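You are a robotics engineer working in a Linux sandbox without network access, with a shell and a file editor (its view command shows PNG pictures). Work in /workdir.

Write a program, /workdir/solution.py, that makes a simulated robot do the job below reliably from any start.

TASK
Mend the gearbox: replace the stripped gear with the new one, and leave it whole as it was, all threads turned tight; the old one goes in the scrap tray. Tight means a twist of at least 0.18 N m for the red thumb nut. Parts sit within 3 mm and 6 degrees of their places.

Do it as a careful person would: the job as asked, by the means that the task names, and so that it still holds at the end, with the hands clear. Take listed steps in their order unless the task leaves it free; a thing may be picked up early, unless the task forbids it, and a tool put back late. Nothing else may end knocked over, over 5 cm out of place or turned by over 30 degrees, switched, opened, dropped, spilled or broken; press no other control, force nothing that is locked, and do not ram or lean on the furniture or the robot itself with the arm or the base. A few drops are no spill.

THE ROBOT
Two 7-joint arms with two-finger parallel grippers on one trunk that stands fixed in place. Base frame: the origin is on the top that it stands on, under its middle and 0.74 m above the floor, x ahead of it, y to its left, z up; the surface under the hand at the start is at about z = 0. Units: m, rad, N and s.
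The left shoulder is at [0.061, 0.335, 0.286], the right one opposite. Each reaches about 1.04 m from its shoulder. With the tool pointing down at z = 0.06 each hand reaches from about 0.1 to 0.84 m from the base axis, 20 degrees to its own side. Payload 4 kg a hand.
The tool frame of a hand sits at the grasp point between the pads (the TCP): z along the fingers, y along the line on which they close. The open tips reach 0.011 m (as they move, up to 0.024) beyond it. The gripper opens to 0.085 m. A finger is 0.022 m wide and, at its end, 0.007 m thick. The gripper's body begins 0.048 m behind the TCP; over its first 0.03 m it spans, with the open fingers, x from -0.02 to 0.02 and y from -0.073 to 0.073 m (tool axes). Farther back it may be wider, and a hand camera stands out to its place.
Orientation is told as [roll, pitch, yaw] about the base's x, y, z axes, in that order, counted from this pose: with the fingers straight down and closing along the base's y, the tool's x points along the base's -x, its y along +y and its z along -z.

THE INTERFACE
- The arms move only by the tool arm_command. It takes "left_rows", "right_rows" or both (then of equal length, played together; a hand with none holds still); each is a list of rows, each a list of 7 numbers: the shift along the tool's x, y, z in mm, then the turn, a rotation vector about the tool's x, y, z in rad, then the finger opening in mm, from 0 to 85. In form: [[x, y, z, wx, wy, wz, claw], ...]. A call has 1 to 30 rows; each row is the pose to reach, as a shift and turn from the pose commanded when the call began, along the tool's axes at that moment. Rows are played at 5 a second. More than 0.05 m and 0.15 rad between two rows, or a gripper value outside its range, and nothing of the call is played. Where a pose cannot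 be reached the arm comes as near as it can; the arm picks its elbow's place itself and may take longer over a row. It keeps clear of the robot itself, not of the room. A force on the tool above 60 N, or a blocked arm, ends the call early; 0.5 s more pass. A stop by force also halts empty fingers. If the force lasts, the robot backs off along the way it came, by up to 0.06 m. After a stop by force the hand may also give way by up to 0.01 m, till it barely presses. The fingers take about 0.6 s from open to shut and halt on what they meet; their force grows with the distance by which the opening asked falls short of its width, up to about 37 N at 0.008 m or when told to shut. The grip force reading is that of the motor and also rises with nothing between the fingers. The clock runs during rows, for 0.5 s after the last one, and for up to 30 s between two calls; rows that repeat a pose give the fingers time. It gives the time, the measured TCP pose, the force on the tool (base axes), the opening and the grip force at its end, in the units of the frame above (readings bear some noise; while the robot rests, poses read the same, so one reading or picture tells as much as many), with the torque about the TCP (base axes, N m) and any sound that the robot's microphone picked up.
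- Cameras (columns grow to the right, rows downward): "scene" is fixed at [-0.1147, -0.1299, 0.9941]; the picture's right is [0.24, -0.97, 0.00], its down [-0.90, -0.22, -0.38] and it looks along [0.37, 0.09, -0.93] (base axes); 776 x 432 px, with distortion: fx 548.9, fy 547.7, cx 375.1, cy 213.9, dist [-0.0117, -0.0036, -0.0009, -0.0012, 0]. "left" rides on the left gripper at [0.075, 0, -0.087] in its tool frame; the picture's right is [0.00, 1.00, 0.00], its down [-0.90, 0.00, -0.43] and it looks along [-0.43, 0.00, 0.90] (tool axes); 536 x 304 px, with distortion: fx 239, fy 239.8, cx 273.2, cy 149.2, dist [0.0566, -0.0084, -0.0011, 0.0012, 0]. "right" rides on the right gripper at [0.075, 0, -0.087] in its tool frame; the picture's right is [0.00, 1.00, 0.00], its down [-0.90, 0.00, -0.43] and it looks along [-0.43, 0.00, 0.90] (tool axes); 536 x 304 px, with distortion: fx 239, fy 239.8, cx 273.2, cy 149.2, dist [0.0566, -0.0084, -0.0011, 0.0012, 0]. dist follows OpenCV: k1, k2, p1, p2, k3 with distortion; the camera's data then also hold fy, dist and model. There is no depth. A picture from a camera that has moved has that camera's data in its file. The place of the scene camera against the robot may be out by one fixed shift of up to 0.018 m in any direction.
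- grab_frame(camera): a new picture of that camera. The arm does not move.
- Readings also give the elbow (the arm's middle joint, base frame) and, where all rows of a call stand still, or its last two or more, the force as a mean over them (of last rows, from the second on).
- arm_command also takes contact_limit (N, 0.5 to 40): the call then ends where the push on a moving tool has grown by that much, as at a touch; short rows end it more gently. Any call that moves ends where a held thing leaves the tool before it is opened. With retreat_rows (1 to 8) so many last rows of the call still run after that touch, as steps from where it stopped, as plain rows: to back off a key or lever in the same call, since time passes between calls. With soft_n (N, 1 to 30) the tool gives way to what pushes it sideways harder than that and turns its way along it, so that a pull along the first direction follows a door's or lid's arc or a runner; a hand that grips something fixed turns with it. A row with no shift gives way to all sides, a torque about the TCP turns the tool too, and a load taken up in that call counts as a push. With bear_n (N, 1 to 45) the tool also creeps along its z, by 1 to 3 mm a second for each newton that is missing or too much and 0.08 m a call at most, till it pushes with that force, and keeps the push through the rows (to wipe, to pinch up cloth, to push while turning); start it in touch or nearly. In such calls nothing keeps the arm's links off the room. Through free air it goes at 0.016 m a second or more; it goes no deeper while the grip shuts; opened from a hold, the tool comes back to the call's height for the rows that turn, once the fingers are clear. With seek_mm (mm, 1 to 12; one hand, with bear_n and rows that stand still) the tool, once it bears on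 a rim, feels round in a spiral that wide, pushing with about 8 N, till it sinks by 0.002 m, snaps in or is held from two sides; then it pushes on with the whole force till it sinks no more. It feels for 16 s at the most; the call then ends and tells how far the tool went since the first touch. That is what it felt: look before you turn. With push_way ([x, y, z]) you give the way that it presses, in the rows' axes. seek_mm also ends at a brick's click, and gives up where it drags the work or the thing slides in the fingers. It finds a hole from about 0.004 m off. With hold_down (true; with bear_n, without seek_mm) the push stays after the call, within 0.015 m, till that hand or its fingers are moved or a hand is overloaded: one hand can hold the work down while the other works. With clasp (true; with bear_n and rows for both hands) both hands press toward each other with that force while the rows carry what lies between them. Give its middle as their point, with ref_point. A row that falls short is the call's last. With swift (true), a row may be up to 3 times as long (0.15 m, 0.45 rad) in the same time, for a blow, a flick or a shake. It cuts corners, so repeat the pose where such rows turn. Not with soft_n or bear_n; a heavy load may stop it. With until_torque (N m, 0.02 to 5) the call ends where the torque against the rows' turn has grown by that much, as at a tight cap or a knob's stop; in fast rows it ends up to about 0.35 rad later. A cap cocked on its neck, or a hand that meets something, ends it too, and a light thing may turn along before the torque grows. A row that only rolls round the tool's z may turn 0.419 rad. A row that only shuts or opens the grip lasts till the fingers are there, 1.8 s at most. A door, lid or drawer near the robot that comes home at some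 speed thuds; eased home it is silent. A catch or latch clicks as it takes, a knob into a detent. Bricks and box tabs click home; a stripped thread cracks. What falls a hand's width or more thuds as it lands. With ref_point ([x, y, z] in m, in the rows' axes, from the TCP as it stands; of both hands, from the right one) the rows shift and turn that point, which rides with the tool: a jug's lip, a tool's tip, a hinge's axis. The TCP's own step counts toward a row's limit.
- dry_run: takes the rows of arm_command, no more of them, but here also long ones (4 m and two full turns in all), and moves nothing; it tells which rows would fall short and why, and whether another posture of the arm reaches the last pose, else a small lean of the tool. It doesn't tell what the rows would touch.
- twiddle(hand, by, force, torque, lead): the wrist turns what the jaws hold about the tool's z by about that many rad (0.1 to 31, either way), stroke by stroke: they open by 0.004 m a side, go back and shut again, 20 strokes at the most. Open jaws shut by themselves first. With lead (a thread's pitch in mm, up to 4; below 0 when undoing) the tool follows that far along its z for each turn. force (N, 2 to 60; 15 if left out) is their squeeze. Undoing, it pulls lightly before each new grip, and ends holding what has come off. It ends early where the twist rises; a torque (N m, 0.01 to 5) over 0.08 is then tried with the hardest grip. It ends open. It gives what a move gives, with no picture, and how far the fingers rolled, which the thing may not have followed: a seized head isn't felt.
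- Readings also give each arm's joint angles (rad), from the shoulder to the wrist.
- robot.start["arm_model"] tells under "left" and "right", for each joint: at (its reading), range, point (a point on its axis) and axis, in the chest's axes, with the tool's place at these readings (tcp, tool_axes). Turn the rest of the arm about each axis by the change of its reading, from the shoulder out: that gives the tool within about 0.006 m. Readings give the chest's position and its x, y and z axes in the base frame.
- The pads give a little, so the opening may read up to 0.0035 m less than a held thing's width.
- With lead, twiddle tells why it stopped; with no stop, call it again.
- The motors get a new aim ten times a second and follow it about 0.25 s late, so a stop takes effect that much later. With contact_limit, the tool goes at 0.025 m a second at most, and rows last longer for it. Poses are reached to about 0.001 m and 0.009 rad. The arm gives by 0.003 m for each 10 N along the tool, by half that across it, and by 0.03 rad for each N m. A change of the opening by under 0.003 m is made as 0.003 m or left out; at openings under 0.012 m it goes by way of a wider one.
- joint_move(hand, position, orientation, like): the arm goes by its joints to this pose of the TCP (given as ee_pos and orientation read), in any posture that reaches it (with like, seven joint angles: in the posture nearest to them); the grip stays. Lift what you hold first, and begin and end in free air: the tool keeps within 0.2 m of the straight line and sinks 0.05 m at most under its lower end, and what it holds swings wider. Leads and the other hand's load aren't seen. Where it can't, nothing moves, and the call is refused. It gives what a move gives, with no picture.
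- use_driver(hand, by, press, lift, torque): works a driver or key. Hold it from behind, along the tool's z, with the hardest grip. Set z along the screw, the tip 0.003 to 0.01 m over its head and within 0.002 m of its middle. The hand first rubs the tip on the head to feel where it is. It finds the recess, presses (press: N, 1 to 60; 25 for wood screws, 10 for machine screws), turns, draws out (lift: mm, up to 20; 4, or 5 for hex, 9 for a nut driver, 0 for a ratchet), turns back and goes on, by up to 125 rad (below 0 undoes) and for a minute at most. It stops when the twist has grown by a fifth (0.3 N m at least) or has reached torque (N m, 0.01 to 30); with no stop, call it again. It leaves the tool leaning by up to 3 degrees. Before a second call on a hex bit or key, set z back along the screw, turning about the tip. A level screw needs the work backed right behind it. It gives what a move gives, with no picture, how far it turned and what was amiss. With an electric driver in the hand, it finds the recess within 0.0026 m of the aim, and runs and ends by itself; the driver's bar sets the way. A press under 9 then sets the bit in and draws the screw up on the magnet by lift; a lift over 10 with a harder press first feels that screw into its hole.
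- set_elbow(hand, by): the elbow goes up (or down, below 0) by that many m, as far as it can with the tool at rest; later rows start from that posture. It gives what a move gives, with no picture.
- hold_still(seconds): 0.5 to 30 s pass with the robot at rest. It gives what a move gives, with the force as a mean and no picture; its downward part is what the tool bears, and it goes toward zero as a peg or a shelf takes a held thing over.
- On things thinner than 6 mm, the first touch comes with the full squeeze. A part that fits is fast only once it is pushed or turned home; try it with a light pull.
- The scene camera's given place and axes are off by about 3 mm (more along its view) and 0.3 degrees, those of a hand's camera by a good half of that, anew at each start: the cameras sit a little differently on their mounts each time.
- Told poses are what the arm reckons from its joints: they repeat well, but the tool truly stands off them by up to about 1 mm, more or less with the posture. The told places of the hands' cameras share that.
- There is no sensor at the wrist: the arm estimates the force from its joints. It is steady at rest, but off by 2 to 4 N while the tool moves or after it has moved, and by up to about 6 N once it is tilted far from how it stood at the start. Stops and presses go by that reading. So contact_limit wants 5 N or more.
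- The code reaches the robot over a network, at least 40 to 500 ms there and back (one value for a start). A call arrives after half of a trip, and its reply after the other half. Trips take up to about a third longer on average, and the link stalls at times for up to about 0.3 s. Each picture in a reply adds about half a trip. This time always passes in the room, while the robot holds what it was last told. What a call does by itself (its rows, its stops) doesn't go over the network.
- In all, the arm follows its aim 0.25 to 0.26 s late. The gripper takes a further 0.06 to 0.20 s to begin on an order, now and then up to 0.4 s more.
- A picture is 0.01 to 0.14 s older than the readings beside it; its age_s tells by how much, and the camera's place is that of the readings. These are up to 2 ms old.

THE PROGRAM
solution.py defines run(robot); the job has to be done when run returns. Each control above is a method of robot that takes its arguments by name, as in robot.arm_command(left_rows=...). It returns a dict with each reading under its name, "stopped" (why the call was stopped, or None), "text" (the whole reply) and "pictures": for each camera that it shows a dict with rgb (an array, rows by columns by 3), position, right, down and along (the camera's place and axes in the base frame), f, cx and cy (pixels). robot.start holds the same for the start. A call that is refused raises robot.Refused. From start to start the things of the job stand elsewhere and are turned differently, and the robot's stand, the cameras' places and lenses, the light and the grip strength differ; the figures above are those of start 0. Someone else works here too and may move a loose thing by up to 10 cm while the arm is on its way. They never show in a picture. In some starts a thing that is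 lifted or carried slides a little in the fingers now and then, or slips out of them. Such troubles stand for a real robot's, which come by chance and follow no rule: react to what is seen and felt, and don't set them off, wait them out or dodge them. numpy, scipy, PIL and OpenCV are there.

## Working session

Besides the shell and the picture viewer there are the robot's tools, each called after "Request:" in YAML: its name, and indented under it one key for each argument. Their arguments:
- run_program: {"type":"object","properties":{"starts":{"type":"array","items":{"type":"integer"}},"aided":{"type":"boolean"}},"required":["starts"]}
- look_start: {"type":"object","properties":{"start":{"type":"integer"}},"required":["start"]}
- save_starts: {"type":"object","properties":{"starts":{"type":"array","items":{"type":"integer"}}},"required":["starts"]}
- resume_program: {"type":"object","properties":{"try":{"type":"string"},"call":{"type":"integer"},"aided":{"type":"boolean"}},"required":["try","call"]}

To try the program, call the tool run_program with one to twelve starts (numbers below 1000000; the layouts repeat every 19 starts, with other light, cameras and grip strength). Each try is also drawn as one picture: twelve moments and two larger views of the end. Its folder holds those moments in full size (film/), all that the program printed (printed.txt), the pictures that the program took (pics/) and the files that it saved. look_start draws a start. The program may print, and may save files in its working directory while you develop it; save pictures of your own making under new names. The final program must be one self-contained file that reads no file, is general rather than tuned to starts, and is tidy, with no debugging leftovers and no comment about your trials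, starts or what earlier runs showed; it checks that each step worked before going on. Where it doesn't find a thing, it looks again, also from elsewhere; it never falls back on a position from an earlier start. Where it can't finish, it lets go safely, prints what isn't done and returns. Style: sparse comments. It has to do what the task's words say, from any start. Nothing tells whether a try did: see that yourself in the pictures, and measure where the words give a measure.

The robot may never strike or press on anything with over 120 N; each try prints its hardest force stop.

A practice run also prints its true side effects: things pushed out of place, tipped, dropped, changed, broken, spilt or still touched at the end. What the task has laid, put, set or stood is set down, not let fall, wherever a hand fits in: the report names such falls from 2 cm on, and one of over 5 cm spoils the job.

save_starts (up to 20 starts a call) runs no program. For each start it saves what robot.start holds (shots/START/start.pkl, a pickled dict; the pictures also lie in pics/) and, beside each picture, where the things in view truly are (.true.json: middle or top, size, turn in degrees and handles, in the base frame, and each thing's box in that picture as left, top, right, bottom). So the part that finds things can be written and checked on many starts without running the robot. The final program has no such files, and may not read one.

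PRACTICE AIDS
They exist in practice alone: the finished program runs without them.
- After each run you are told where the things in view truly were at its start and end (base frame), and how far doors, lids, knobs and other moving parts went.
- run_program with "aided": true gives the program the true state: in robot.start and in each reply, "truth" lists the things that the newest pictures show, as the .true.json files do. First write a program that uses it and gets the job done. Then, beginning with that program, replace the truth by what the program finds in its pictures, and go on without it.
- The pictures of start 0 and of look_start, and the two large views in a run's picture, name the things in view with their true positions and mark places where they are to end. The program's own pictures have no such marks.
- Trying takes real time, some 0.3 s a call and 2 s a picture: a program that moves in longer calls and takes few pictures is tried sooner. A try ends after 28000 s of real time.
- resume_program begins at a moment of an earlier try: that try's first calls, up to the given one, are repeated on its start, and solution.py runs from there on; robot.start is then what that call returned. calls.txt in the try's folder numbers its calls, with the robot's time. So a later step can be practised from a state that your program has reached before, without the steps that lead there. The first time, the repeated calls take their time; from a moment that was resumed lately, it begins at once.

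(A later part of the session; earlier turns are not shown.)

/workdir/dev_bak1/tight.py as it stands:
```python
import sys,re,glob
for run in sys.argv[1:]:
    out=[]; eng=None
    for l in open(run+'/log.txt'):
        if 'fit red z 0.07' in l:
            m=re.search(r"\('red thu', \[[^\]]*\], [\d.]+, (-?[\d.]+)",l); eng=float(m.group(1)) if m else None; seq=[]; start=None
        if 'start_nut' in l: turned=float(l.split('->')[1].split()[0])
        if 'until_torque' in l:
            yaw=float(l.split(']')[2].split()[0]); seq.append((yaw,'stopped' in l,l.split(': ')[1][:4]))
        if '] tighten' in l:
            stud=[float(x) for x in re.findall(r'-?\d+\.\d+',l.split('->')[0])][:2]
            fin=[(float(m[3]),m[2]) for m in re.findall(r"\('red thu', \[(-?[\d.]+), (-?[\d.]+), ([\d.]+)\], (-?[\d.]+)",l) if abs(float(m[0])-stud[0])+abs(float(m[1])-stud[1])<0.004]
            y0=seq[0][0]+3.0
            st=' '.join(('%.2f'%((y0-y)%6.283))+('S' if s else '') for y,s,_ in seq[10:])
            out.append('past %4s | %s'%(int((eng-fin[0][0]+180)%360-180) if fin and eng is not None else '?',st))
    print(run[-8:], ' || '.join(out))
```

Request:
run_program:
  starts: [210,211,212,213,214,215,216,217,218,219]

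```text
start 210: the program ran to its end; ended at 895 s after 454 calls; force stops 0; side effects: none; picture: runs/048_start210/film.png
truly, at the start (base frame, m): steel pinion middle [0.19, -0.057, 0.024], turned -77.0 degrees; drive gear middle [0.19, -0.122, 0.024], turned -84.0 degrees; new gear middle [0.088, -0.241, 0.01], turned 110.0 degrees; gearbox cover middle [0.19, -0.095, 0.028], turned -90.0 degrees; red thumb nut middle [0.19, -0.027, 0.05], turned -90.0 degrees; red thumb nut middle [0.19, -0.163, 0.05], turned -90.0 degrees; stripped gear middle [0.19, -0.084, 0.024], turned -90.0 degrees; scrap tray top [0.197, -0.302, 0.004], turned -82.0 degrees; leaflet middle [0.438, -0.198, 0.133], turned -83.0 degrees; leaflet middle [0.524, -0.705, 0.133], turned -90.0 degrees; red card box left lid wing middle [0.292, -0.608, 0.002], turned to 0.0 degrees (shut 90.0, open 0.0); red card box lid flap middle [0.362, -0.705, 0.002], turned to 0.0 degrees (shut 90.0, open 0.0); red card box left back ear middle [0.212, -0.598, 0.002], turned to 0.0 degrees (shut 90.0, open 0.0); scrap tray middle [0.197, -0.302, 0.011], turned -82.0 degrees; red card box lid middle [0.29, -0.705, 0.002], turned to -0.0 degrees (shut 90.0, open 0.0); motor pack middle [0.112, -0.49, 0.012], turned -6.0 degrees
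truly, at the end (base frame, m): steel pinion middle [0.19, -0.057, 0.024], turned -80.0 degrees; drive gear middle [0.19, -0.122, 0.024], turned -85.0 degrees; new gear middle [0.19, -0.084, 0.024], turned -20.0 degrees; gearbox cover middle [0.19, -0.096, 0.027], turned -90.0 degrees; red thumb nut middle [0.19, -0.027, 0.05], turned -55.0 degrees; red thumb nut middle [0.19, -0.163, 0.05], turned -71.0 degrees; stripped gear middle [0.194, -0.313, 0.014], turned -78.0 degrees; scrap tray top [0.197, -0.302, 0.004], turned -82.0 degrees; red card box back wall middle [0.213, -0.705, 0.002], turned to -0.0 degrees (shut 90.0, open 0.0); red card box lid middle [0.29, -0.705, 0.002], turned to -0.0 degrees (shut 90.0, open 0.0); red card box middle [0.13, -0.705, 0.002], turned -90.0 degrees; red card box left back ear middle [0.212, -0.598, 0.002], turned to 0.0 degrees (shut 90.0, open 0.0); red card box right back ear middle [0.212, -0.812, 0.002], turned to 0.0 degrees (shut 90.0, open 0.0); red card box left lid wing middle [0.292, -0.608, 0.002], turned to 0.0 degrees (shut 90.0, open 0.0); red card box right lid wing middle [0.292, -0.802, 0.002], turned to 0.0 degrees (shut 90.0, open 0.0); leaflet middle [0.438, -0.198, 0.133], turned -83.0 degrees
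truly, parts that move: red card box left lid wing turns from 90 (shut) to 0 (open) degrees: 0 at the start, 0 to 0 on the way, 0 at the end; red card box lid flap turns from 90 (shut) to 0 (open) degrees: 0 at the start, 0 to 0 on the way, 0 at the end; red card box left back ear turns from 90 (shut) to 0 (open) degrees: 0 at the start, 0 to 0 on the way, 0 at the end; red card box lid turns from 90 (shut) to 0 (open) degrees: -0 at the start, -0 to -0 on the way, -0 at the end; red card box back wall turns from 90 (shut) to 0 (open) degrees: -0 at the start, -0 to -0 on the way, -0 at the end; red card box right back ear turns from 90 (shut) to 0 (open) degrees: 0 at the start, 0 to 0 on the way, 0 at the end; red card box right lid wing turns from 90 (shut) to 0 (open) degrees: 0 at the start, 0 to 0 on the way, 0 at the end; red card box left side turns from 90 (shut) to 0 (open) degrees: 0 at the start, 0 to 0 on the way, 0 at the end
The gearbox is mended.

start 211: the program ran to its end; ended at 858 s after 401 calls; force stops 0; side effects: none; picture: runs/048_start211/film.png
truly, at the start (base frame, m): steel pinion middle [0.19, -0.057, 0.024], turned -77.0 degrees; drive gear middle [0.19, -0.122, 0.024], turned -84.0 degrees; new gear middle [0.258, -0.114, 0.01], turned -82.0 degrees; gearbox cover middle [0.19, -0.095, 0.028], turned -90.0 degrees; red thumb nut middle [0.19, -0.027, 0.05], turned -90.0 degrees; red thumb nut middle [0.19, -0.163, 0.05], turned -90.0 degrees; stripped gear middle [0.19, -0.084, 0.024], turned -90.0 degrees; scrap tray top [0.205, -0.268, 0.004], turned -3.0 degrees; leaflet middle [0.425, -0.182, 0.133], turned -100.0 degrees; leaflet middle [0.524, -0.705, 0.133], turned -90.0 degrees; red card box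 left lid wing middle [0.292, -0.608, 0.002], turned to 0.0 degrees (shut 90.0, open 0.0); gear pack middle [0.207, -0.49, 0.01], turned 7.0 degrees; red card box left back ear middle [0.212, -0.598, 0.002], turned to 0.0 degrees (shut 90.0, open 0.0); red card box lid flap middle [0.362, -0.705, 0.002], turned to 0.0 degrees (shut 90.0, open 0.0); red card box lid middle [0.29, -0.705, 0.002], turned to -0.0 degrees (shut 90.0, open 0.0); scrap tray middle [0.205, -0.268, 0.011], turned -3.0 degrees
truly, at the end (base frame, m): steel pinion middle [0.19, -0.057, 0.024], turned -89.0 degrees; drive gear middle [0.19, -0.122, 0.024], turned -86.0 degrees; new gear middle [0.19, -0.085, 0.024], turned -83.0 degrees; gearbox cover middle [0.19, -0.095, 0.027], turned -90.0 degrees; red thumb nut middle [0.19, -0.027, 0.05], turned -61.0 degrees; red thumb nut middle [0.19, -0.163, 0.05], turned -71.0 degrees; stripped gear middle [0.204, -0.268, 0.014], turned -77.0 degrees; scrap tray top [0.205, -0.268, 0.004], turned -3.0 degrees; red card box back wall middle [0.213, -0.705, 0.002], turned to -0.0 degrees (shut 90.0, open 0.0); leaflet middle [0.425, -0.182, 0.133], turned -100.0 degrees; red card box lid middle [0.29, -0.705, 0.002], turned to -0.0 degrees (shut 90.0, open 0.0); red card box middle [0.131, -0.705, 0.002], turned -90.0 degrees; red card box left back ear middle [0.212, -0.598, 0.002], turned to 0.0 degrees (shut 90.0, open 0.0); red card box right back ear middle [0.212, -0.812, 0.002], turned to 0.0 degrees (shut 90.0, open 0.0); red card box left lid wing middle [0.292, -0.608, 0.002], turned to 0.0 degrees (shut 90.0, open 0.0); red card box right lid wing middle [0.292, -0.802, 0.002], turned to 0.0 degrees (shut 90.0, open 0.0)
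truly, parts that move: red card box left lid wing turns from 90 (shut) to 0 (open) degrees: 0 at the start, 0 to 0 on the way, 0 at the end; red card box left back ear turns from 90 (shut) to 0 (open) degrees: 0 at the start, 0 to 0 on the way, 0 at the end; red card box lid flap turns from 90 (shut) to 0 (open) degrees: 0 at the start, 0 to 0 on the way, 0 at the end; red card box lid turns from 90 (shut) to 0 (open) degrees: -0 at the start, -0 to -0 on the way, -0 at the end; red card box back wall turns from 90 (shut) to 0 (open) degrees: -0 at the start, -0 to -0 on the way, -0 at the end; red card box right lid wing turns from 90 (shut) to 0 (open) degrees: 0 at the start, 0 to 0 on the way, 0 at the end; red card box left side turns from 90 (shut) to 0 (open) degrees: 0 at the start, 0 to 0 on the way, 0 at the end; red card box right back ear turns from 90 (shut) to 0 (open) degrees: 0 at the start, 0 to 0 on the way, 0 at the end
The gearbox is mended.

start 212: the program ran to its end; ended at 781 s after 404 calls; force stops 0; side effects: none; picture: runs/048_start212/film.png
truly, at the start (base frame, m): steel pinion middle [0.14, -0.007, 0.024], turned -77.0 degrees; drive gear middle [0.14, -0.072, 0.024], turned -84.0 degrees; new gear middle [0.226, -0.08, 0.01], turned -94.0 degrees; gearbox cover middle [0.14, -0.045, 0.028], turned -90.0 degrees; red thumb nut middle [0.14, 0.023, 0.05], turned -90.0 degrees; red thumb nut middle [0.14, -0.113, 0.05], turned -90.0 degrees; stripped gear middle [0.14, -0.034, 0.024], turned -90.0 degrees; scrap tray top [0.022, -0.186, 0.004], turned -124.0 degrees; leaflet middle [0.388, -0.048, 0.133], turned -83.0 degrees; leaflet middle [0.474, -0.655, 0.133], turned -90.0 degrees; red card box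 lid flap middle [0.312, -0.655, 0.002], turned to 0.0 degrees (shut 90.0, open 0.0); red card box lid middle [0.24, -0.655, 0.002], turned to -0.0 degrees (shut 90.0, open 0.0); motor pack middle [0.062, -0.44, 0.012], turned -6.0 degrees
truly, at the end (base frame, m): steel pinion middle [0.14, -0.007, 0.024], turned -77.0 degrees; drive gear middle [0.14, -0.072, 0.024], turned -84.0 degrees; new gear middle [0.14, -0.035, 0.024], turned -87.0 degrees; gearbox cover middle [0.14, -0.046, 0.027], turned -90.0 degrees; red thumb nut middle [0.14, 0.023, 0.05], turned -54.0 degrees; red thumb nut middle [0.14, -0.113, 0.05], turned -73.0 degrees; stripped gear middle [0.026, -0.186, 0.014], turned -164.0 degrees; scrap tray top [0.022, -0.186, 0.004], turned -124.0 degrees; leaflet middle [0.388, -0.048, 0.133], turned -83.0 degrees; red card box lid middle [0.24, -0.655, 0.002], turned to -0.0 degrees (shut 90.0, open 0.0); red card box right lid wing middle [0.242, -0.752, 0.002], turned to 0.0 degrees (shut 90.0, open 0.0); leaflet middle [0.474, -0.655, 0.133], turned -90.0 degrees; red card box back wall middle [0.163, -0.655, 0.002], turned to -0.0 degrees (shut 90.0, open 0.0); red card box right back ear middle [0.162, -0.762, 0.002], turned to 0.0 degrees (shut 90.0, open 0.0); red card box lid flap middle [0.312, -0.655, 0.002], turned to 0.0 degrees (shut 90.0, open 0.0); red card box left lid wing middle [0.242, -0.558, 0.002], turned to 0.0 degrees (shut 90.0, open 0.0)
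truly, parts that move: red card box lid flap turns from 90 (shut) to 0 (open) degrees: 0 at the start, 0 to 0 on the way, 0 at the end; red card box lid turns from 90 (shut) to 0 (open) degrees: -0 at the start, -0 to -0 on the way, -0 at the end; red card box back wall turns from 90 (shut) to 0 (open) degrees: -0 at the start, -0 to -0 on the way, -0 at the end; red card box right back ear turns from 90 (shut) to 0 (open) degrees: 0 at the start, 0 to 0 on the way, 0 at the end; red card box right side turns from 90 (shut) to 0 (open) degrees: 0 at the start, 0 to 0 on the way, 0 at the end; red card box left side turns from 90 (shut) to 0 (open) degrees: 0 at the start, 0 to 0 on the way, 0 at the end; red card box left front ear turns from 90 (shut) to 0 (open) degrees: -0 at the start, -0 to -0 on the way, -0 at the end; red card box right lid wing turns from 90 (shut) to 0 (open) degrees: 0 at the start, 0 to 0 on the way, 0 at the end
The gearbox is mended.

start 213: the program ran to its end; ended at 982 s after 440 calls; force stops 0; side effects: none; picture: runs/048_start213/film.png
truly, at the start (base frame, m): steel pinion middle [0.19, -0.007, 0.024], turned -77.0 degrees; drive gear middle [0.19, -0.072, 0.024], turned -84.0 degrees; new gear middle [0.262, 0.21, 0.01], turned 97.0 degrees; gearbox cover middle [0.19, -0.045, 0.028], turned -90.0 degrees; red thumb nut middle [0.19, 0.023, 0.05], turned -90.0 degrees; stripped gear middle [0.19, -0.034, 0.024], turned -90.0 degrees; scrap tray top [0.222, -0.233, 0.004], turned -173.0 degrees; leaflet middle [0.458, -0.167, 0.133], turned -101.0 degrees; scrap tray middle [0.222, -0.233, 0.011], turned -173.0 degrees; gear pack middle [0.207, -0.44, 0.01], turned 7.0 degrees; leaflet middle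 [0.524, -0.655, 0.133], turned -90.0 degrees; red card box left lid wing middle [0.292, -0.558, 0.002], turned to 0.0 degrees (shut 90.0, open 0.0)
truly, at the end (base frame, m): steel pinion middle [0.19, -0.007, 0.024], turned -77.0 degrees; drive gear middle [0.19, -0.072, 0.024], turned -84.0 degrees; new gear middle [0.19, -0.034, 0.024], turned 9.0 degrees; gearbox cover middle [0.19, -0.045, 0.027], turned -90.0 degrees; red thumb nut middle [0.19, 0.023, 0.05], turned -57.0 degrees; red thumb nut middle [0.19, -0.113, 0.05], turned -78.0 degrees; stripped gear middle [0.224, -0.231, 0.014], turned -74.0 degrees; scrap tray top [0.222, -0.233, 0.004], turned -173.0 degrees; red card box back wall middle [0.213, -0.655, 0.002], turned to -0.0 degrees (shut 90.0, open 0.0); red card box right back ear middle [0.212, -0.762, 0.002], turned to 0.0 degrees (shut 90.0, open 0.0); red card box lid middle [0.29, -0.655, 0.002], turned to -0.0 degrees (shut 90.0, open 0.0); leaflet middle [0.458, -0.167, 0.133], turned -101.0 degrees; red card box right lid wing middle [0.292, -0.752, 0.002], turned to 0.0 degrees (shut 90.0, open 0.0); red card box middle [0.131, -0.655, 0.002], turned -90.0 degrees; red card box right side middle [0.131, -0.762, 0.002], turned to 0.0 degrees (shut 90.0, open 0.0); red card box lid flap middle [0.362, -0.655, 0.002], turned to 0.0 degrees (shut 90.0, open 0.0)
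truly, parts that move: red card box left lid wing turns from 90 (shut) to 0 (open) degrees: 0 at the start, 0 to 0 on the way, 0 at the end; red card box back wall turns from 90 (shut) to 0 (open) degrees: -0 at the start, -0 to -0 on the way, -0 at the end; red card box right back ear turns from 90 (shut) to 0 (open) degrees: 0 at the start, 0 to 0 on the way, 0 at the end; red card box lid turns from 90 (shut) to 0 (open) degrees: -0 at the start, -0 to -0 on the way, -0 at the end; red card box right lid wing turns from 90 (shut) to 0 (open) degrees: 0 at the start, 0 to 0 on the way, 0 at the end; red card box right side turns from 90 (shut) to 0 (open) degrees: 0 at the start, 0 to 0 on the way, 0 at the end; red card box lid flap turns from 90 (shut) to 0 (open) degrees: 0 at the start, 0 to 0 on the way, 0 at the end; red card box left back ear turns from 90 (shut) to 0 (open) degrees: 0 at the start, 0 to 0 on the way, 0 at the end
the new gear slipped out; trying again
The gearbox is mended.

start 214: the program ran to its end; ended at 1034 s after 468 calls; force stops 0; side effects: none; picture: runs/048_start214/film.png
truly, at the start (base frame, m): steel pinion middle [0.14, -0.007, 0.024], turned -77.0 degrees; drive gear middle [0.14, -0.072, 0.024], turned -84.0 degrees; new gear middle [0.221, 0.017, 0.01], turned 75.0 degrees; gearbox cover middle [0.14, -0.045, 0.028], turned -90.0 degrees; red thumb nut middle [0.14, 0.023, 0.05], turned -90.0 degrees; red thumb nut middle [0.14, -0.113, 0.05], turned -90.0 degrees; stripped gear middle [0.14, -0.034, 0.024], turned -90.0 degrees; scrap tray top [0.038, -0.167, 0.004], turned -80.0 degrees; leaflet middle [0.406, -0.157, 0.133], turned -86.0 degrees; gear pack middle [0.157, -0.44, 0.01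], turned 7.0 degrees
truly, at the end (base frame, m): steel pinion middle [0.14, -0.007, 0.024], turned -83.0 degrees; drive gear middle [0.14, -0.073, 0.024], turned -88.0 degrees; new gear middle [0.14, -0.035, 0.024], turned 77.0 degrees; gearbox cover middle [0.14, -0.045, 0.027], turned -90.0 degrees; red thumb nut middle [0.14, 0.023, 0.05], turned -68.0 degrees; red thumb nut middle [0.14, -0.113, 0.05], turned -70.0 degrees; stripped gear middle [0.05, -0.175, 0.014], turned -153.0 degrees; scrap tray top [0.038, -0.167, 0.004], turned -80.0 degrees; leaflet middle [0.406, -0.157, 0.133], turned -86.0 degrees; red card box lid middle [0.24, -0.655, 0.002], turned to -0.0 degrees (shut 90.0, open 0.0); red card box right lid wing middle [0.242, -0.752, 0.002], turned to 0.0 degrees (shut 90.0, open 0.0); leaflet middle [0.474, -0.655, 0.133], turned -90.0 degrees; red card box back wall middle [0.163, -0.655, 0.002], turned to -0.0 degrees (shut 90.0, open 0.0); red card box right back ear middle [0.162, -0.762, 0.002], turned to 0.0 degrees (shut 90.0, open 0.0); red card box lid flap middle [0.312, -0.655, 0.002], turned to 0.0 degrees (shut 90.0, open 0.0); red card box left lid wing middle [0.242, -0.558, 0.002], turned to 0.0 degrees (shut 90.0, open 0.0)
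truly, parts that move: red card box lid turns from 90 (shut) to 0 (open) degrees: -0 at the start, -0 to -0 on the way, -0 at the end; red card box right lid wing turns from 90 (shut) to 0 (open) degrees: 0 at the start, 0 to 0 on the way, 0 at the end; red card box back wall turns from 90 (shut) to 0 (open) degrees: -0 at the start, -0 to -0 on the way, -0 at the end; red card box right back ear turns from 90 (shut) to 0 (open) degrees: 0 at the start, 0 to 0 on the way, 0 at the end; red card box lid flap turns from 90 (shut) to 0 (open) degrees: 0 at the start, 0 to 0 on the way, 0 at the end; red card box left lid wing turns from 90 (shut) to 0 (open) degrees: 0 at the start, 0 to 0 on the way, 0 at the end; red card box left back ear turns from 90 (shut) to 0 (open) degrees: 0 at the start, 0 to 0 on the way, 0 at the end; red card box left side turns from 90 (shut) to 0 (open) degrees: 0 at the start, 0 to 0 on the way, 0 at the end
The gearbox is mended.

start 215: the program ran to its end; ended at 904 s after 413 calls; force stops 0; side effects: none; picture: runs/048_start215/film.png
truly, at the start (base frame, m): steel pinion middle [0.19, -0.057, 0.024], turned -77.0 degrees; drive gear middle [0.19, -0.122, 0.024], turned -84.0 degrees; new gear middle [0.218, 0.131, 0.01], turned 72.0 degrees; gearbox cover middle [0.19, -0.095, 0.028], turned -90.0 degrees; red thumb nut middle [0.19, -0.027, 0.05], turned -90.0 degrees; red thumb nut middle [0.19, -0.163, 0.05], turned -90.0 degrees; stripped gear middle [0.19, -0.084, 0.024], turned -90.0 degrees; scrap tray top [0.246, -0.284, 0.004], turned -100.0 degrees; leaflet middle [0.455, -0.131, 0.133], turned -87.0 degrees; scrap tray middle [0.246, -0.284, 0.011], turned -100.0 degrees; red card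 box left lid wing middle [0.292, -0.608, 0.002], turned to 0.0 degrees (shut 90.0, open 0.0); leaflet middle [0.524, -0.705, 0.133], turned -90.0 degrees
truly, at the end (base frame, m): steel pinion middle [0.19, -0.057, 0.024], turned -88.0 degrees; drive gear middle [0.19, -0.122, 0.024], turned -78.0 degrees; new gear middle [0.19, -0.084, 0.024], turned 35.0 degrees; gearbox cover middle [0.19, -0.096, 0.027], turned -90.0 degrees; red thumb nut middle [0.19, -0.027, 0.05], turned -59.0 degrees; red thumb nut middle [0.19, -0.163, 0.05], turned -77.0 degrees; stripped gear middle [0.249, -0.286, 0.014], turned -73.0 degrees; scrap tray top [0.246, -0.284, 0.004], turned -100.0 degrees; leaflet middle [0.455, -0.131, 0.133], turned -87.0 degrees; red card box back wall middle [0.213, -0.705, 0.002], turned to -0.0 degrees (shut 90.0, open 0.0); red card box lid middle [0.29, -0.705, 0.002], turned to -0.0 degrees (shut 90.0, open 0.0); red card box middle [0.131, -0.705, 0.002], turned -90.0 degrees; red card box left back ear middle [0.212, -0.598, 0.002], turned to 0.0 degrees (shut 90.0, open 0.0); red card box right back ear middle [0.212, -0.812, 0.002], turned to 0.0 degrees (shut 90.0, open 0.0); red card box left lid wing middle [0.292, -0.608, 0.002], turned to 0.0 degrees (shut 90.0, open 0.0); red card box right lid wing middle [0.292, -0.802, 0.002], turned to 0.0 degrees (shut 90.0, open 0.0)
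truly, parts that move: red card box left lid wing turns from 90 (shut) to 0 (open) degrees: 0 at the start, 0 to 0 on the way, 0 at the end; red card box back wall turns from 90 (shut) to 0 (open) degrees: -0 at the start, -0 to -0 on the way, -0 at the end; red card box lid turns from 90 (shut) to 0 (open) degrees: -0 at the start, -0 to -0 on the way, -0 at the end; red card box left back ear turns from 90 (shut) to 0 (open) degrees: 0 at the start, 0 to 0 on the way, 0 at the end; red card box right back ear turns from 90 (shut) to 0 (open) degrees: 0 at the start, 0 to 0 on the way, 0 at the end; red card box right lid wing turns from 90 (shut) to 0 (open) degrees: 0 at the start, 0 to 0 on the way, 0 at the end; red card box left side turns from 90 (shut) to 0 (open) degrees: 0 at the start, 0 to 0 on the way, 0 at the end; red card box left front ear turns from 90 (shut) to 0 (open) degrees: -0 at the start, -0 to -0 on the way, -0 at the end
The gearbox is mended.

start 216: the program ran to its end; ended at 1043 s after 506 calls; force stops 0; side effects: none; picture: runs/048_start216/film.png
truly, at the start (base frame, m): steel pinion middle [0.14, -0.007, 0.024], turned -77.0 degrees; drive gear middle [0.14, -0.072, 0.024], turned -84.0 degrees; new gear middle [0.107, 0.109, 0.01], turned 15.0 degrees; gearbox cover middle [0.14, -0.045, 0.028], turned -90.0 degrees; red thumb nut middle [0.14, 0.023, 0.05], turned -90.0 degrees; red thumb nut middle [0.14, -0.113, 0.05], turned -90.0 degrees; stripped gear middle [0.14, -0.034, 0.024], turned -90.0 degrees; leaflet middle [0.32, 0.057, 0.133], turned -80.0 degrees; leaflet middle [0.474, -0.655, 0.133], turned -90.0 degrees; gear pack middle [0.157, -0.44, 0.01], turned 7.0 degrees; red card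 box left lid wing middle [0.242, -0.558, 0.002], turned to 0.0 degrees (shut 90.0, open 0.0)
truly, at the end (base frame, m): steel pinion middle [0.14, -0.007, 0.024], turned -75.0 degrees; drive gear middle [0.14, -0.072, 0.024], turned -82.0 degrees; new gear middle [0.14, -0.035, 0.024], turned 36.0 degrees; gearbox cover middle [0.14, -0.046, 0.027], turned -90.0 degrees; red thumb nut middle [0.14, 0.023, 0.05], turned -29.0 degrees; red thumb nut middle [0.14, -0.113, 0.05], turned -77.0 degrees; stripped gear middle [0.032, -0.182, 0.014], turned -164.0 degrees; scrap tray top [0.029, -0.182, 0.004], turned -103.0 degrees; leaflet middle [0.32, 0.057, 0.133], turned -80.0 degrees; red card box lid middle [0.24, -0.655, 0.002], turned to -0.0 degrees (shut 90.0, open 0.0); red card box right lid wing middle [0.242, -0.752, 0.002], turned to 0.0 degrees (shut 90.0, open 0.0); leaflet middle [0.474, -0.655, 0.133], turned -90.0 degrees; red card box back wall middle [0.163, -0.655, 0.002], turned to -0.0 degrees (shut 90.0, open 0.0); red card box right back ear middle [0.162, -0.762, 0.002], turned to 0.0 degrees (shut 90.0, open 0.0); red card box lid flap middle [0.312, -0.655, 0.002], turned to 0.0 degrees (shut 90.0, open 0.0); red card box left lid wing middle [0.242, -0.558, 0.002], turned to 0.0 degrees (shut 90.0, open 0.0)
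truly, parts that move: red card box left lid wing turns from 90 (shut) to 0 (open) degrees: 0 at the start, 0 to 0 on the way, 0 at the end; red card box lid turns from 90 (shut) to 0 (open) degrees: -0 at the start, -0 to -0 on the way, -0 at the end; red card box right lid wing turns from 90 (shut) to 0 (open) degrees: 0 at the start, 0 to 0 on the way, 0 at the end; red card box right back ear turns from 90 (shut) to 0 (open) degrees: 0 at the start, 0 to 0 on the way, 0 at the end; red card box lid flap turns from 90 (shut) to 0 (open) degrees: 0 at the start, 0 to 0 on the way, 0 at the end; red card box right side turns from 90 (shut) to 0 (open) degrees: 0 at the start, 0 to 0 on the way, 0 at the end; red card box left front ear turns from 90 (shut) to 0 (open) degrees: -0 at the start, -0 to -0 on the way, -0 at the end; red card box back wall turns from 90 (shut) to 0 (open) degrees: -0 at the start, -0 to -0 on the way, -0 at the end
the first nut is not where it was; trying again
The gearbox is mended.

start 217: the program ran to its end; ended at 920 s after 457 calls; force stops 0; side effects: none; picture: runs/048_start217/film.png
truly, at the start (base frame, m): steel pinion middle [0.14, -0.007, 0.024], turned -77.0 degrees; drive gear middle [0.14, -0.072, 0.024], turned -84.0 degrees; gearbox cover middle [0.14, -0.045, 0.028], turned -90.0 degrees; red thumb nut middle [0.14, 0.023, 0.05], turned -90.0 degrees; red thumb nut middle [0.14, -0.113, 0.05], turned -90.0 degrees; stripped gear middle [0.14, -0.034, 0.024], turned -90.0 degrees; leaflet middle [0.377, -0.104, 0.133], turned -94.0 degrees; scrap tray middle [0.156, -0.22, 0.011], turned 179.0 degrees; leaflet middle [0.474, -0.655, 0.133], turned -90.0 degrees; gear pack middle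 [0.157, -0.44, 0.01], turned 7.0 degrees; red card box left lid wing middle [0.242, -0.558, 0.002], turned to 0.0 degrees (shut 90.0, open 0.0)
truly, at the end (base frame, m): steel pinion middle [0.14, -0.007, 0.024], turned -74.0 degrees; drive gear middle [0.14, -0.073, 0.024], turned -83.0 degrees; new gear middle [0.14, -0.035, 0.024], turned -127.0 degrees; gearbox cover middle [0.14, -0.045, 0.027], turned -90.0 degrees; red thumb nut middle [0.14, 0.023, 0.05], turned -56.0 degrees; red thumb nut middle [0.14, -0.113, 0.05], turned -2.0 degrees; stripped gear middle [0.157, -0.221, 0.014], turned -116.0 degrees; scrap tray top [0.156, -0.22, 0.004], turned 179.0 degrees; leaflet middle [0.377, -0.104, 0.133], turned -94.0 degrees; red card box lid middle [0.24, -0.655, 0.002], turned to -0.0 degrees (shut 90.0, open 0.0); red card box right lid wing middle [0.242, -0.752, 0.002], turned to 0.0 degrees (shut 90.0, open 0.0); leaflet middle [0.474, -0.655, 0.133], turned -90.0 degrees; red card box back wall middle [0.163, -0.655, 0.002], turned to -0.0 degrees (shut 90.0, open 0.0); red card box right back ear middle [0.162, -0.762, 0.002], turned to 0.0 degrees (shut 90.0, open 0.0); red card box lid flap middle [0.312, -0.655, 0.002], turned to 0.0 degrees (shut 90.0, open 0.0); red card box left lid wing middle [0.242, -0.558, 0.002], turned to 0.0 degrees (shut 90.0, open 0.0)
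truly, parts that move: red card box left lid wing turns from 90 (shut) to 0 (open) degrees: 0 at the start, 0 to 0 on the way, 0 at the end; red card box lid turns from 90 (shut) to 0 (open) degrees: -0 at the start, -0 to -0 on the way, -0 at the end; red card box right lid wing turns from 90 (shut) to 0 (open) degrees: 0 at the start, 0 to 0 on the way, 0 at the end; red card box back wall turns from 90 (shut) to 0 (open) degrees: -0 at the start, -0 to -0 on the way, -0 at the end; red card box right back ear turns from 90 (shut) to 0 (open) degrees: 0 at the start, 0 to 0 on the way, 0 at the end; red card box lid flap turns from 90 (shut) to 0 (open) degrees: 0 at the start, 0 to 0 on the way, 0 at the end; red card box right side turns from 90 (shut) to 0 (open) degrees: 0 at the start, 0 to 0 on the way, 0 at the end; red card box left back ear turns from 90 (shut) to 0 (open) degrees: 0 at the start, 0 to 0 on the way, 0 at the end
the stripped gear slipped out; trying again
The gearbox is mended.

start 218: the program ran to its end; ended at 934 s after 471 calls; force stops 0; side effects: none; picture: runs/048_start218/film.png
truly, at the start (base frame, m): steel pinion middle [0.14, -0.007, 0.024], turned -77.0 degrees; drive gear middle [0.14, -0.072, 0.024], turned -84.0 degrees; new gear middle [0.138, 0.17, 0.01], turned -93.0 degrees; gearbox cover middle [0.14, -0.045, 0.028], turned -90.0 degrees; red thumb nut middle [0.14, 0.023, 0.05], turned -90.0 degrees; red thumb nut middle [0.14, -0.113, 0.05], turned -90.0 degrees; stripped gear middle [0.14, -0.034, 0.024], turned -90.0 degrees; scrap tray top [0.059, -0.199, 0.004], turned -92.0 degrees; leaflet middle [0.358, -0.006, 0.133], turned -82.0 degrees
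truly, at the end (base frame, m): steel pinion middle [0.14, -0.007, 0.024], turned -90.0 degrees; drive gear middle [0.14, -0.073, 0.024], turned -92.0 degrees; new gear middle [0.14, -0.034, 0.024], turned -32.0 degrees; gearbox cover middle [0.141, -0.046, 0.027], turned -90.0 degrees; red thumb nut middle [0.14, 0.023, 0.05], turned -75.0 degrees; red thumb nut middle [0.14, -0.113, 0.05], turned 5.0 degrees; stripped gear middle [0.064, -0.194, 0.014], turned -58.0 degrees; scrap tray top [0.059, -0.199, 0.004], turned -92.0 degrees; leaflet middle [0.358, -0.006, 0.133], turned -82.0 degrees; red card box lid middle [0.24, -0.655, 0.002], turned to -0.0 degrees (shut 90.0, open 0.0); red card box right lid wing middle [0.242, -0.752, 0.002], turned to 0.0 degrees (shut 90.0, open 0.0); leaflet middle [0.474, -0.655, 0.133], turned -90.0 degrees; red card box back wall middle [0.163, -0.655, 0.002], turned to -0.0 degrees (shut 90.0, open 0.0); red card box right back ear middle [0.162, -0.762, 0.002], turned to 0.0 degrees (shut 90.0, open 0.0); red card box lid flap middle [0.312, -0.655, 0.002], turned to 0.0 degrees (shut 90.0, open 0.0); red card box left lid wing middle [0.242, -0.558, 0.002], turned to 0.0 degrees (shut 90.0, open 0.0)
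truly, parts that move: red card box lid turns from 90 (shut) to 0 (open) degrees: -0 at the start, -0 to -0 on the way, -0 at the end; red card box right lid wing turns from 90 (shut) to 0 (open) degrees: 0 at the start, 0 to 0 on the way, 0 at the end; red card box back wall turns from 90 (shut) to 0 (open) degrees: -0 at the start, -0 to -0 on the way, -0 at the end; red card box right back ear turns from 90 (shut) to 0 (open) degrees: 0 at the start, 0 to 0 on the way, 0 at the end; red card box lid flap turns from 90 (shut) to 0 (open) degrees: 0 at the start, 0 to 0 on the way, 0 at the end; red card box left lid wing turns from 90 (shut) to 0 (open) degrees: 0 at the start, 0 to 0 on the way, 0 at the end; red card box left back ear turns from 90 (shut) to 0 (open) degrees: 0 at the start, 0 to 0 on the way, 0 at the end; red card box left side turns from 90 (shut) to 0 (open) degrees: 0 at the start, 0 to 0 on the way, 0 at the end
the cover slipped out; trying again
The gearbox is mended.

start 219: the program ran to its end; ended at 995 s after 517 calls; force stops 0; side effects: none; picture: runs/048_start219/film.png
truly, at the start (base frame, m): steel pinion middle [0.19, -0.057, 0.024], turned -77.0 degrees; drive gear middle [0.19, -0.122, 0.024], turned -84.0 degrees; new gear middle [0.165, 0.142, 0.01], turned 144.0 degrees; gearbox cover middle [0.19, -0.095, 0.028], turned -90.0 degrees; red thumb nut middle [0.19, -0.027, 0.05], turned -90.0 degrees; red thumb nut middle [0.19, -0.163, 0.05], turned -90.0 degrees; stripped gear middle [0.19, -0.084, 0.024], turned -90.0 degrees; leaflet middle [0.386, -0.194, 0.133], turned -98.0 degrees; leaflet middle [0.524, -0.705, 0.133], turned -90.0 degrees; red card box left lid wing middle [0.292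, -0.608, 0.002], turned to 0.0 degrees (shut 90.0, open 0.0); gear pack middle [0.207, -0.49, 0.01], turned 7.0 degrees; red card box lid flap middle [0.362, -0.705, 0.002], turned to 0.0 degrees (shut 90.0, open 0.0); red card box left back ear middle [0.212, -0.598, 0.002], turned to 0.0 degrees (shut 90.0, open 0.0); scrap tray middle [0.178, -0.291, 0.011], turned -96.0 degrees
truly, at the end (base frame, m): steel pinion middle [0.19, -0.057, 0.024], turned -77.0 degrees; drive gear middle [0.19, -0.122, 0.024], turned -84.0 degrees; new gear middle [0.19, -0.084, 0.024], turned 138.0 degrees; gearbox cover middle [0.19, -0.095, 0.027], turned -90.0 degrees; red thumb nut middle [0.19, -0.027, 0.05], turned -61.0 degrees; red thumb nut middle [0.19, -0.163, 0.05], turned -71.0 degrees; stripped gear middle [0.178, -0.293, 0.014], turned -27.0 degrees; scrap tray top [0.178, -0.291, 0.004], turned -96.0 degrees; leaflet middle [0.386, -0.194, 0.133], turned -98.0 degrees; red card box back wall middle [0.213, -0.705, 0.002], turned to -0.0 degrees (shut 90.0, open 0.0); red card box lid middle [0.29, -0.705, 0.002], turned to -0.0 degrees (shut 90.0, open 0.0); red card box middle [0.131, -0.705, 0.002], turned -90.0 degrees; red card box left back ear middle [0.212, -0.598, 0.002], turned to 0.0 degrees (shut 90.0, open 0.0); red card box right back ear middle [0.212, -0.812, 0.002], turned to 0.0 degrees (shut 90.0, open 0.0); red card box left lid wing middle [0.292, -0.608, 0.002], turned to 0.0 degrees (shut 90.0, open 0.0); red card box right lid wing middle [0.292, -0.802, 0.002], turned to 0.0 degrees (shut 90.0, open 0.0)
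truly, parts that move: red card box left lid wing turns from 90 (shut) to 0 (open) degrees: 0 at the start, 0 to 0 on the way, 0 at the end; red card box lid flap turns from 90 (shut) to 0 (open) degrees: 0 at the start, 0 to 0 on the way, 0 at the end; red card box left back ear turns from 90 (shut) to 0 (open) degrees: 0 at the start, 0 to 0 on the way, 0 at the end; red card box back wall turns from 90 (shut) to 0 (open) degrees: -0 at the start, -0 to -0 on the way, -0 at the end; red card box lid turns from 90 (shut) to 0 (open) degrees: -0 at the start, -0 to -0 on the way, -0 at the end; red card box right back ear turns from 90 (shut) to 0 (open) degrees: 0 at the start, 0 to 0 on the way, 0 at the end; red card box right lid wing turns from 90 (shut) to 0 (open) degrees: 0 at the start, 0 to 0 on the way, 0 at the end; red card box left side turns from 90 (shut) to 0 (open) degrees: 0 at the start, 0 to 0 on the way, 0 at the end
the cover is not where it was; trying again
The gearbox is mended.
```

```bash
cd /workdir; for r in 046_start1 046_start8 046_start16; do echo == $r; grep -B7 FINISH runs/$r/log.txt | grep -E 'FINISH|until_torque' | sed -E 's/stopped in row ([0-9]+).*/STOP row \1/' | cut -c1-150; done; head -30 dev/tight.py
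```

```text
== 046_start1
[591 978]   cmd {'until_torque': 0.35} [0.1897, -0.0265, 0.0718] 0.21 f [-2.8, -0.5, -0.7] tz 0.08 w 0.0257 
[595 987]   cmd {'until_torque': 0.35} [0.1899, -0.0265, 0.0713] 0.21 f [-1.1, 0.0, -2.3] tz 0.04 w 0.0261 
[599 1000]   cmd {'until_torque': 0.35} [0.19, -0.0264, 0.0703] 0.414 f [-0.2, 1.0, -2.4] tz 0.04 w 0.0257 
[603 1016]   cmd {'until_torque': 0.35} [0.19, -0.0265, 0.0713] 0.417 f [-0.4, 1.0, -2.1] tz 0.14 w 0.0261 
[607 1023]   cmd {'until_torque': 0.35} [0.1904, -0.0264, 0.0707] 2.936 f [0.4, 0.9, -1.4] tz -0.17 w 0.0254 STOP row 5
[611 1028]   cmd {'until_torque': 0.35} [0.1906, -0.0265, 0.071] 2.88 f [0.2, 1.7, -0.5] tz -0.3 w 0.0254 STOP row 6
[615 1033]   cmd {'until_torque': 0.35} [0.1909, -0.0262, 0.0709] -3.094 f [-2.3, 3.0, 3.3] tz -0.13 w 0.0261 STOP row 3
[619 1044] FINISH tz 0.18 grip 43.7 1.821
[681 1166]   cmd {'until_torque': 0.35} [0.1903, -0.1626, 0.0718] 0.119 f [-0.6, 2.4, -0.7] tz 0.03 w 0.0261 
[685 1174]   cmd {'until_torque': 0.35} [0.19, -0.1626, 0.0713] 0.119 f [-0.7, 2.2, -1.4] tz -0.1 w 0.0254 
[689 1186]   cmd {'until_torque': 0.35} [0.191, -0.1623, 0.0707] 0.327 f [0.7, 5.1, -0.3] tz 0.1 w 0.0257 
[693 1198]   cmd {'until_torque': 0.35} [0.1901, -0.1625, 0.0704] 0.328 f [-0.6, 2.8, -1.1] tz 0.19 w 0.0254 
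[697 1206]   cmd {'until_torque': 0.35} [0.1904, -0.1623, 0.0711] 2.822 f [0.1, 2.2, -0.5] tz 0.04 w 0.0254 STOP row 5
[701 1212]   cmd {'until_torque': 0.35} [0.1906, -0.1624, 0.0707] 2.723 f [0.1, 2.0, -0.3] tz -0.19 w 0.0254 STOP row 7
[705 1217]   cmd {'until_torque': 0.35} [0.1906, -0.1623, 0.0708] 3.109 f [0.6, 2.0, -0.7] tz -0.12 w 0.0257 STOP row 3
[709 1227] FINISH tz 0.3 grip 43.8 1.738
== 046_start8
[422 914]   cmd {'until_torque': 0.35} [0.1401, 0.0229, 0.0725] 0.108 f [2.3, 4.4, -1.1] tz 0.07 w 0.0257 
[426 924]   cmd {'until_torque': 0.35} [0.1402, 0.0228, 0.0715] 0.115 f [4.7, 4.0, 0.2] tz 0.15 w 0.0259 
[430 936]   cmd {'until_torque': 0.35} [0.1404, 0.0232, 0.0716] 0.316 f [2.3, 3.9, -0.3] tz 0.14 w 0.0259 
[434 949]   cmd {'until_torque': 0.35} [0.1395, 0.0228, 0.0708] 0.325 f [-0.4, 2.2, -0.5] tz 0.3 w 0.0259 
[438 957]   cmd {'until_torque': 0.35} [0.1396, 0.023, 0.0709] 2.992 f [-0.1, 1.4, 0.1] tz 0.16 w 0.0257 STOP row 4
[442 962]   cmd {'until_torque': 0.35} [0.1398, 0.023, 0.0711] 3.04 f [-0.1, 0.7, -0.2] tz -0.15 w 0.0251 STOP row 4
[446 968]   cmd {'until_torque': 0.35} [0.1404, 0.0229, 0.07] 3.014 f [1.1, 1.6, 0.4] tz -0.02 w 0.0251 STOP row 4
[450 978] FINISH tz 0.3 grip 39.5 1.725
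[511 1110]   cmd {'until_torque': 0.35} [0.1408, -0.113, 0.0718] 0.042 f [1.2, 1.1, 0.3] tz 0.13 w 0.0257 
[515 1120]   cmd {'until_torque': 0.35} [0.1407, -0.113, 0.0719] 0.04 f [-0.1, 1.7, -1.8] tz 0.03 w 0.0259 
[519 1133]   cmd {'until_torque': 0.35} [0.1401, -0.1134, 0.0708] 0.248 f [1.9, 3.1, 0.1] tz 0.09 w 0.0251 
[523 1145]   cmd {'until_torque': 0.35} [0.1399, -0.1133, 0.0706] 0.249 f [2.8, 1.1, -0.9] tz 0.12 w 0.0251 
[527 1155]   cmd {'until_torque': 0.35} [0.1398, -0.113, 0.0704] 2.61 f [1.1, 1.6, -0.1] tz -0.03 w 0.0251 STOP row 6
[531 1161]   cmd {'until_torque': 0.35} [0.1398, -0.113, 0.0707] 2.969 f [-0.9, 0.1, 1.0] tz 0.17 w 0.0257 STOP row 4
[535 1168]   cmd {'until_torque': 0.35} [0.14, -0.1132, 0.0706] 2.391 f [-1.0, 1.0, -1.7] tz 0.07 w 0.0257 STOP row 9
[539 1179] FINISH tz 0.42 grip 40.0 1.65
== 046_start16
[478 825]   cmd {'until_torque': 0.35} [0.1901, -0.0257, 0.0709] 0.413 f [-1.2, -2.0, 0.5] tz 0.21 w 0.0252 
[482 837]   cmd {'until_torque': 0.35} [0.1901, -0.0258, 0.071] 0.421 f [0.2, -2.0, 0.3] tz 0.24 w 0.0252 
[486 844]   cmd {'until_torque': 0.35} [0.1894, -0.0261, 0.0713] 3.042 f [-2.3, -3.4, 0.6] tz -0.11 w 0.0252 STOP row 5
[490 856]   cmd {'until_torque': 0.35} [0.1898, -0.0258, 0.0699] 0.419 f [-0.7, -1.2, -0.3] tz 0.16 w 0.0256 
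[494 865]   cmd {'until_torque': 0.26} [0.1892, -0.0258, 0.0707] 2.848 f [0.0, -1.8, 1.3] tz 0.14 w 0.0256 STOP row 7
[498 870]   cmd {'until_torque': 0.26} [0.1896, -0.0262, 0.0709] 2.896 f [-0.2, -2.3, -1.5] tz -0.06 w 0.0252 STOP row 5
[502 876]   cmd {'until_torque': 0.26} [0.1897, -0.0262, 0.071] 2.884 f [0.1, -4.1, -0.3] tz -0.13 w 0.0252 STOP row 6
[506 886] FINISH tz 0.34 grip 34.0 1.82
[568 998]   cmd {'until_torque': 0.35} [0.1902, -0.1621, 0.0717] 0.124 f [-2.4, -1.7, 0.9] tz 0.2 w 0.026 
[572 1006]   cmd {'until_torque': 0.35} [0.1905, -0.1621, 0.0719] 0.124 f [-3.1, -2.1, -0.2] tz 0.05 w 0.0256 
[576 1019]   cmd {'until_torque': 0.35} [0.19, -0.162, 0.0711] 0.325 f [-1.1, -2.6, 1.3] tz 0.09 w 0.0252 
[580 1034]   cmd {'until_torque': 0.35} [0.1904, -0.1618, 0.0711] 0.33 f [-0.3, -1.0, -1.0] tz 0.21 w 0.0252 
[584 1042]   cmd {'until_torque': 0.35} [0.1901, -0.1618, 0.0712] 2.524 f [-0.2, -1.1, -0.3] tz 0.21 w 0.0252 STOP row 8
[588 1050]   cmd {'until_torque': 0.35} [0.1903, -0.1622, 0.07] 1.95 f [-1.6, -0.8, 1.7] tz 0.1 w 0.0252 STOP row 15
[592 1056]   cmd {'until_torque': 0.35} [0.1903, -0.1622, 0.0701] 3.021 f [-1.9, -3.2, 0.3] tz 0.1 w 0.0252 STOP row 4
[596 1066] FINISH tz 0.4 grip 33.6 1.731
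import sys,re,glob
for run in sys.argv[1:]:
    out=[]; eng=None; fin=''; seq=[]
    for l in open(run+'/log.txt'):
        if 'fit red z 0.07' in l:
            m=re.search(r"\('red thu', \[[^\]]*\], [\d.]+, (-?[\d.]+)",l); eng=float(m.group(1)) if m else None; seq=[]
        if 'until_torque' in l: seq.append('S' if 'stopped' in l else '.')
        if 'FINISH' in l: fin=' '.join(l.split()[3:7])
        if '] tighten' in l:
            stud=[float(x) for x in re.findall(r'-?\d+\.\d+',l.split('->')[0])][:2]
            f=[(float(m[3]),m[2]) for m in re.findall(r"\('red thu', \[(-?[\d.]+), (-?[\d.]+), ([\d.]+)\], (-?[\d.]+)",l) if abs(float(m[0])-stud[0])+abs(float(m[1])-stud[1])<0.004]
            out.append('past %4s %s %s'%(int((eng-f[0][0]+180)%360-180) if f and eng is not None else '?',''.join(seq),fin))
    print(run[-8:], ' || '.join(out))
```

View /workdir/runs/048_start218/film.png

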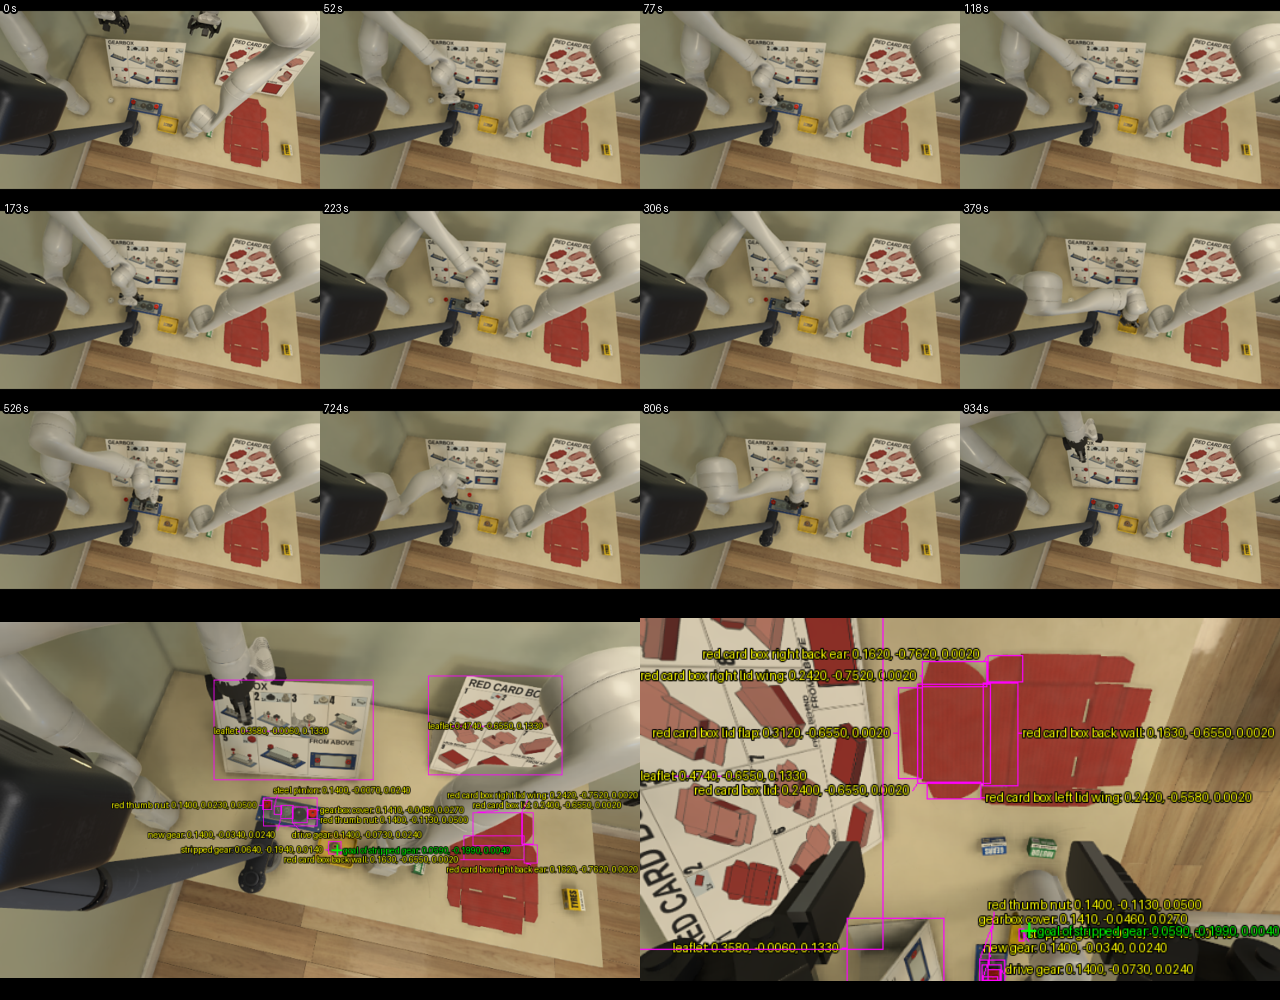

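```bash
cd /workdir; python3 dev/tight.py runs/046_start{1,4,5,8,16} runs/044_start202 runs/042_start{11,13,14,18,5,7} runs/041_start{2,3,6,9,14,17} 2>&1 | cut -c1-170
```

```text
6_start1 past   30 ...S........SSS tz 0.18 grip 43.7 || past   28 ............SSS tz 0.3 grip 43.8
6_start4 past    9 ...........SSSS tz 0.26 grip 35.3 || past   22 ............S.SSS tz 0.41 grip 34.8
6_start5 past   12 ...........SSS tz 0.23 grip 41.6 || past   21 ............SSS tz -0.08 grip 41.6
6_start8 past   10 ............SSS tz 0.3 grip 39.5 || past   22 ............SSS tz 0.42 grip 40.0
_start16 past    9 ............S.SSS tz 0.34 grip 34.0 || past   21 ............SSS tz 0.4 grip 33.6
start202 past   12 ..........S..SSS tz 0.5 grip 40.0 || past   25 ............SS.SSS tz 0.06 grip 39.6
_start11 past   18 ...........SSS tz 0.09 grip 44.7 || past   29 ...........SSS tz 0.17 grip 44.8
_start13 
_start14 past    5 ...........SSS tz 0.25 grip 34.5 || past   22 ............S.SSS tz 0.13 grip 34.8
_start18 past   23 ...........SSS tz 0.38 grip 32.8 || past   24 ............SS.SSS tz 0.47 grip 33.0
2_start5 past   13 ...........S.SSS tz 0.12 grip 41.3 || past   22 ............SSS tz -0.09 grip 41.3
2_start7 past   14 ...........SSS tz 0.12 grip 44.4 || past   30 ...........SSSS tz 0.02 grip 44.9
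1_start2 past    9 ...........SSS tz 0.31 grip 37.7 || past   21 ............SSS tz -0.01 grip 37.9
1_start3 past    8 ...........SSS tz 0.31 grip 39.5 || past   23 ............SSSSS tz -0.07 grip 40.0
1_start6 past   11 ...........SSS tz 0.07 grip 42.6 || past   27 ............S.SS.SSS tz 0.04 grip 42.5
1_start9 
_start14 past   10 ............SSSS tz 0.42 grip 34.4 || past   20 ............SSS tz -0.07 grip 35.0
_start17 past    8 ............SSSSS tz 0.2 grip 30.4 || past   23 ..........SS.S.SSS tz 0.2 grip 31.0
```

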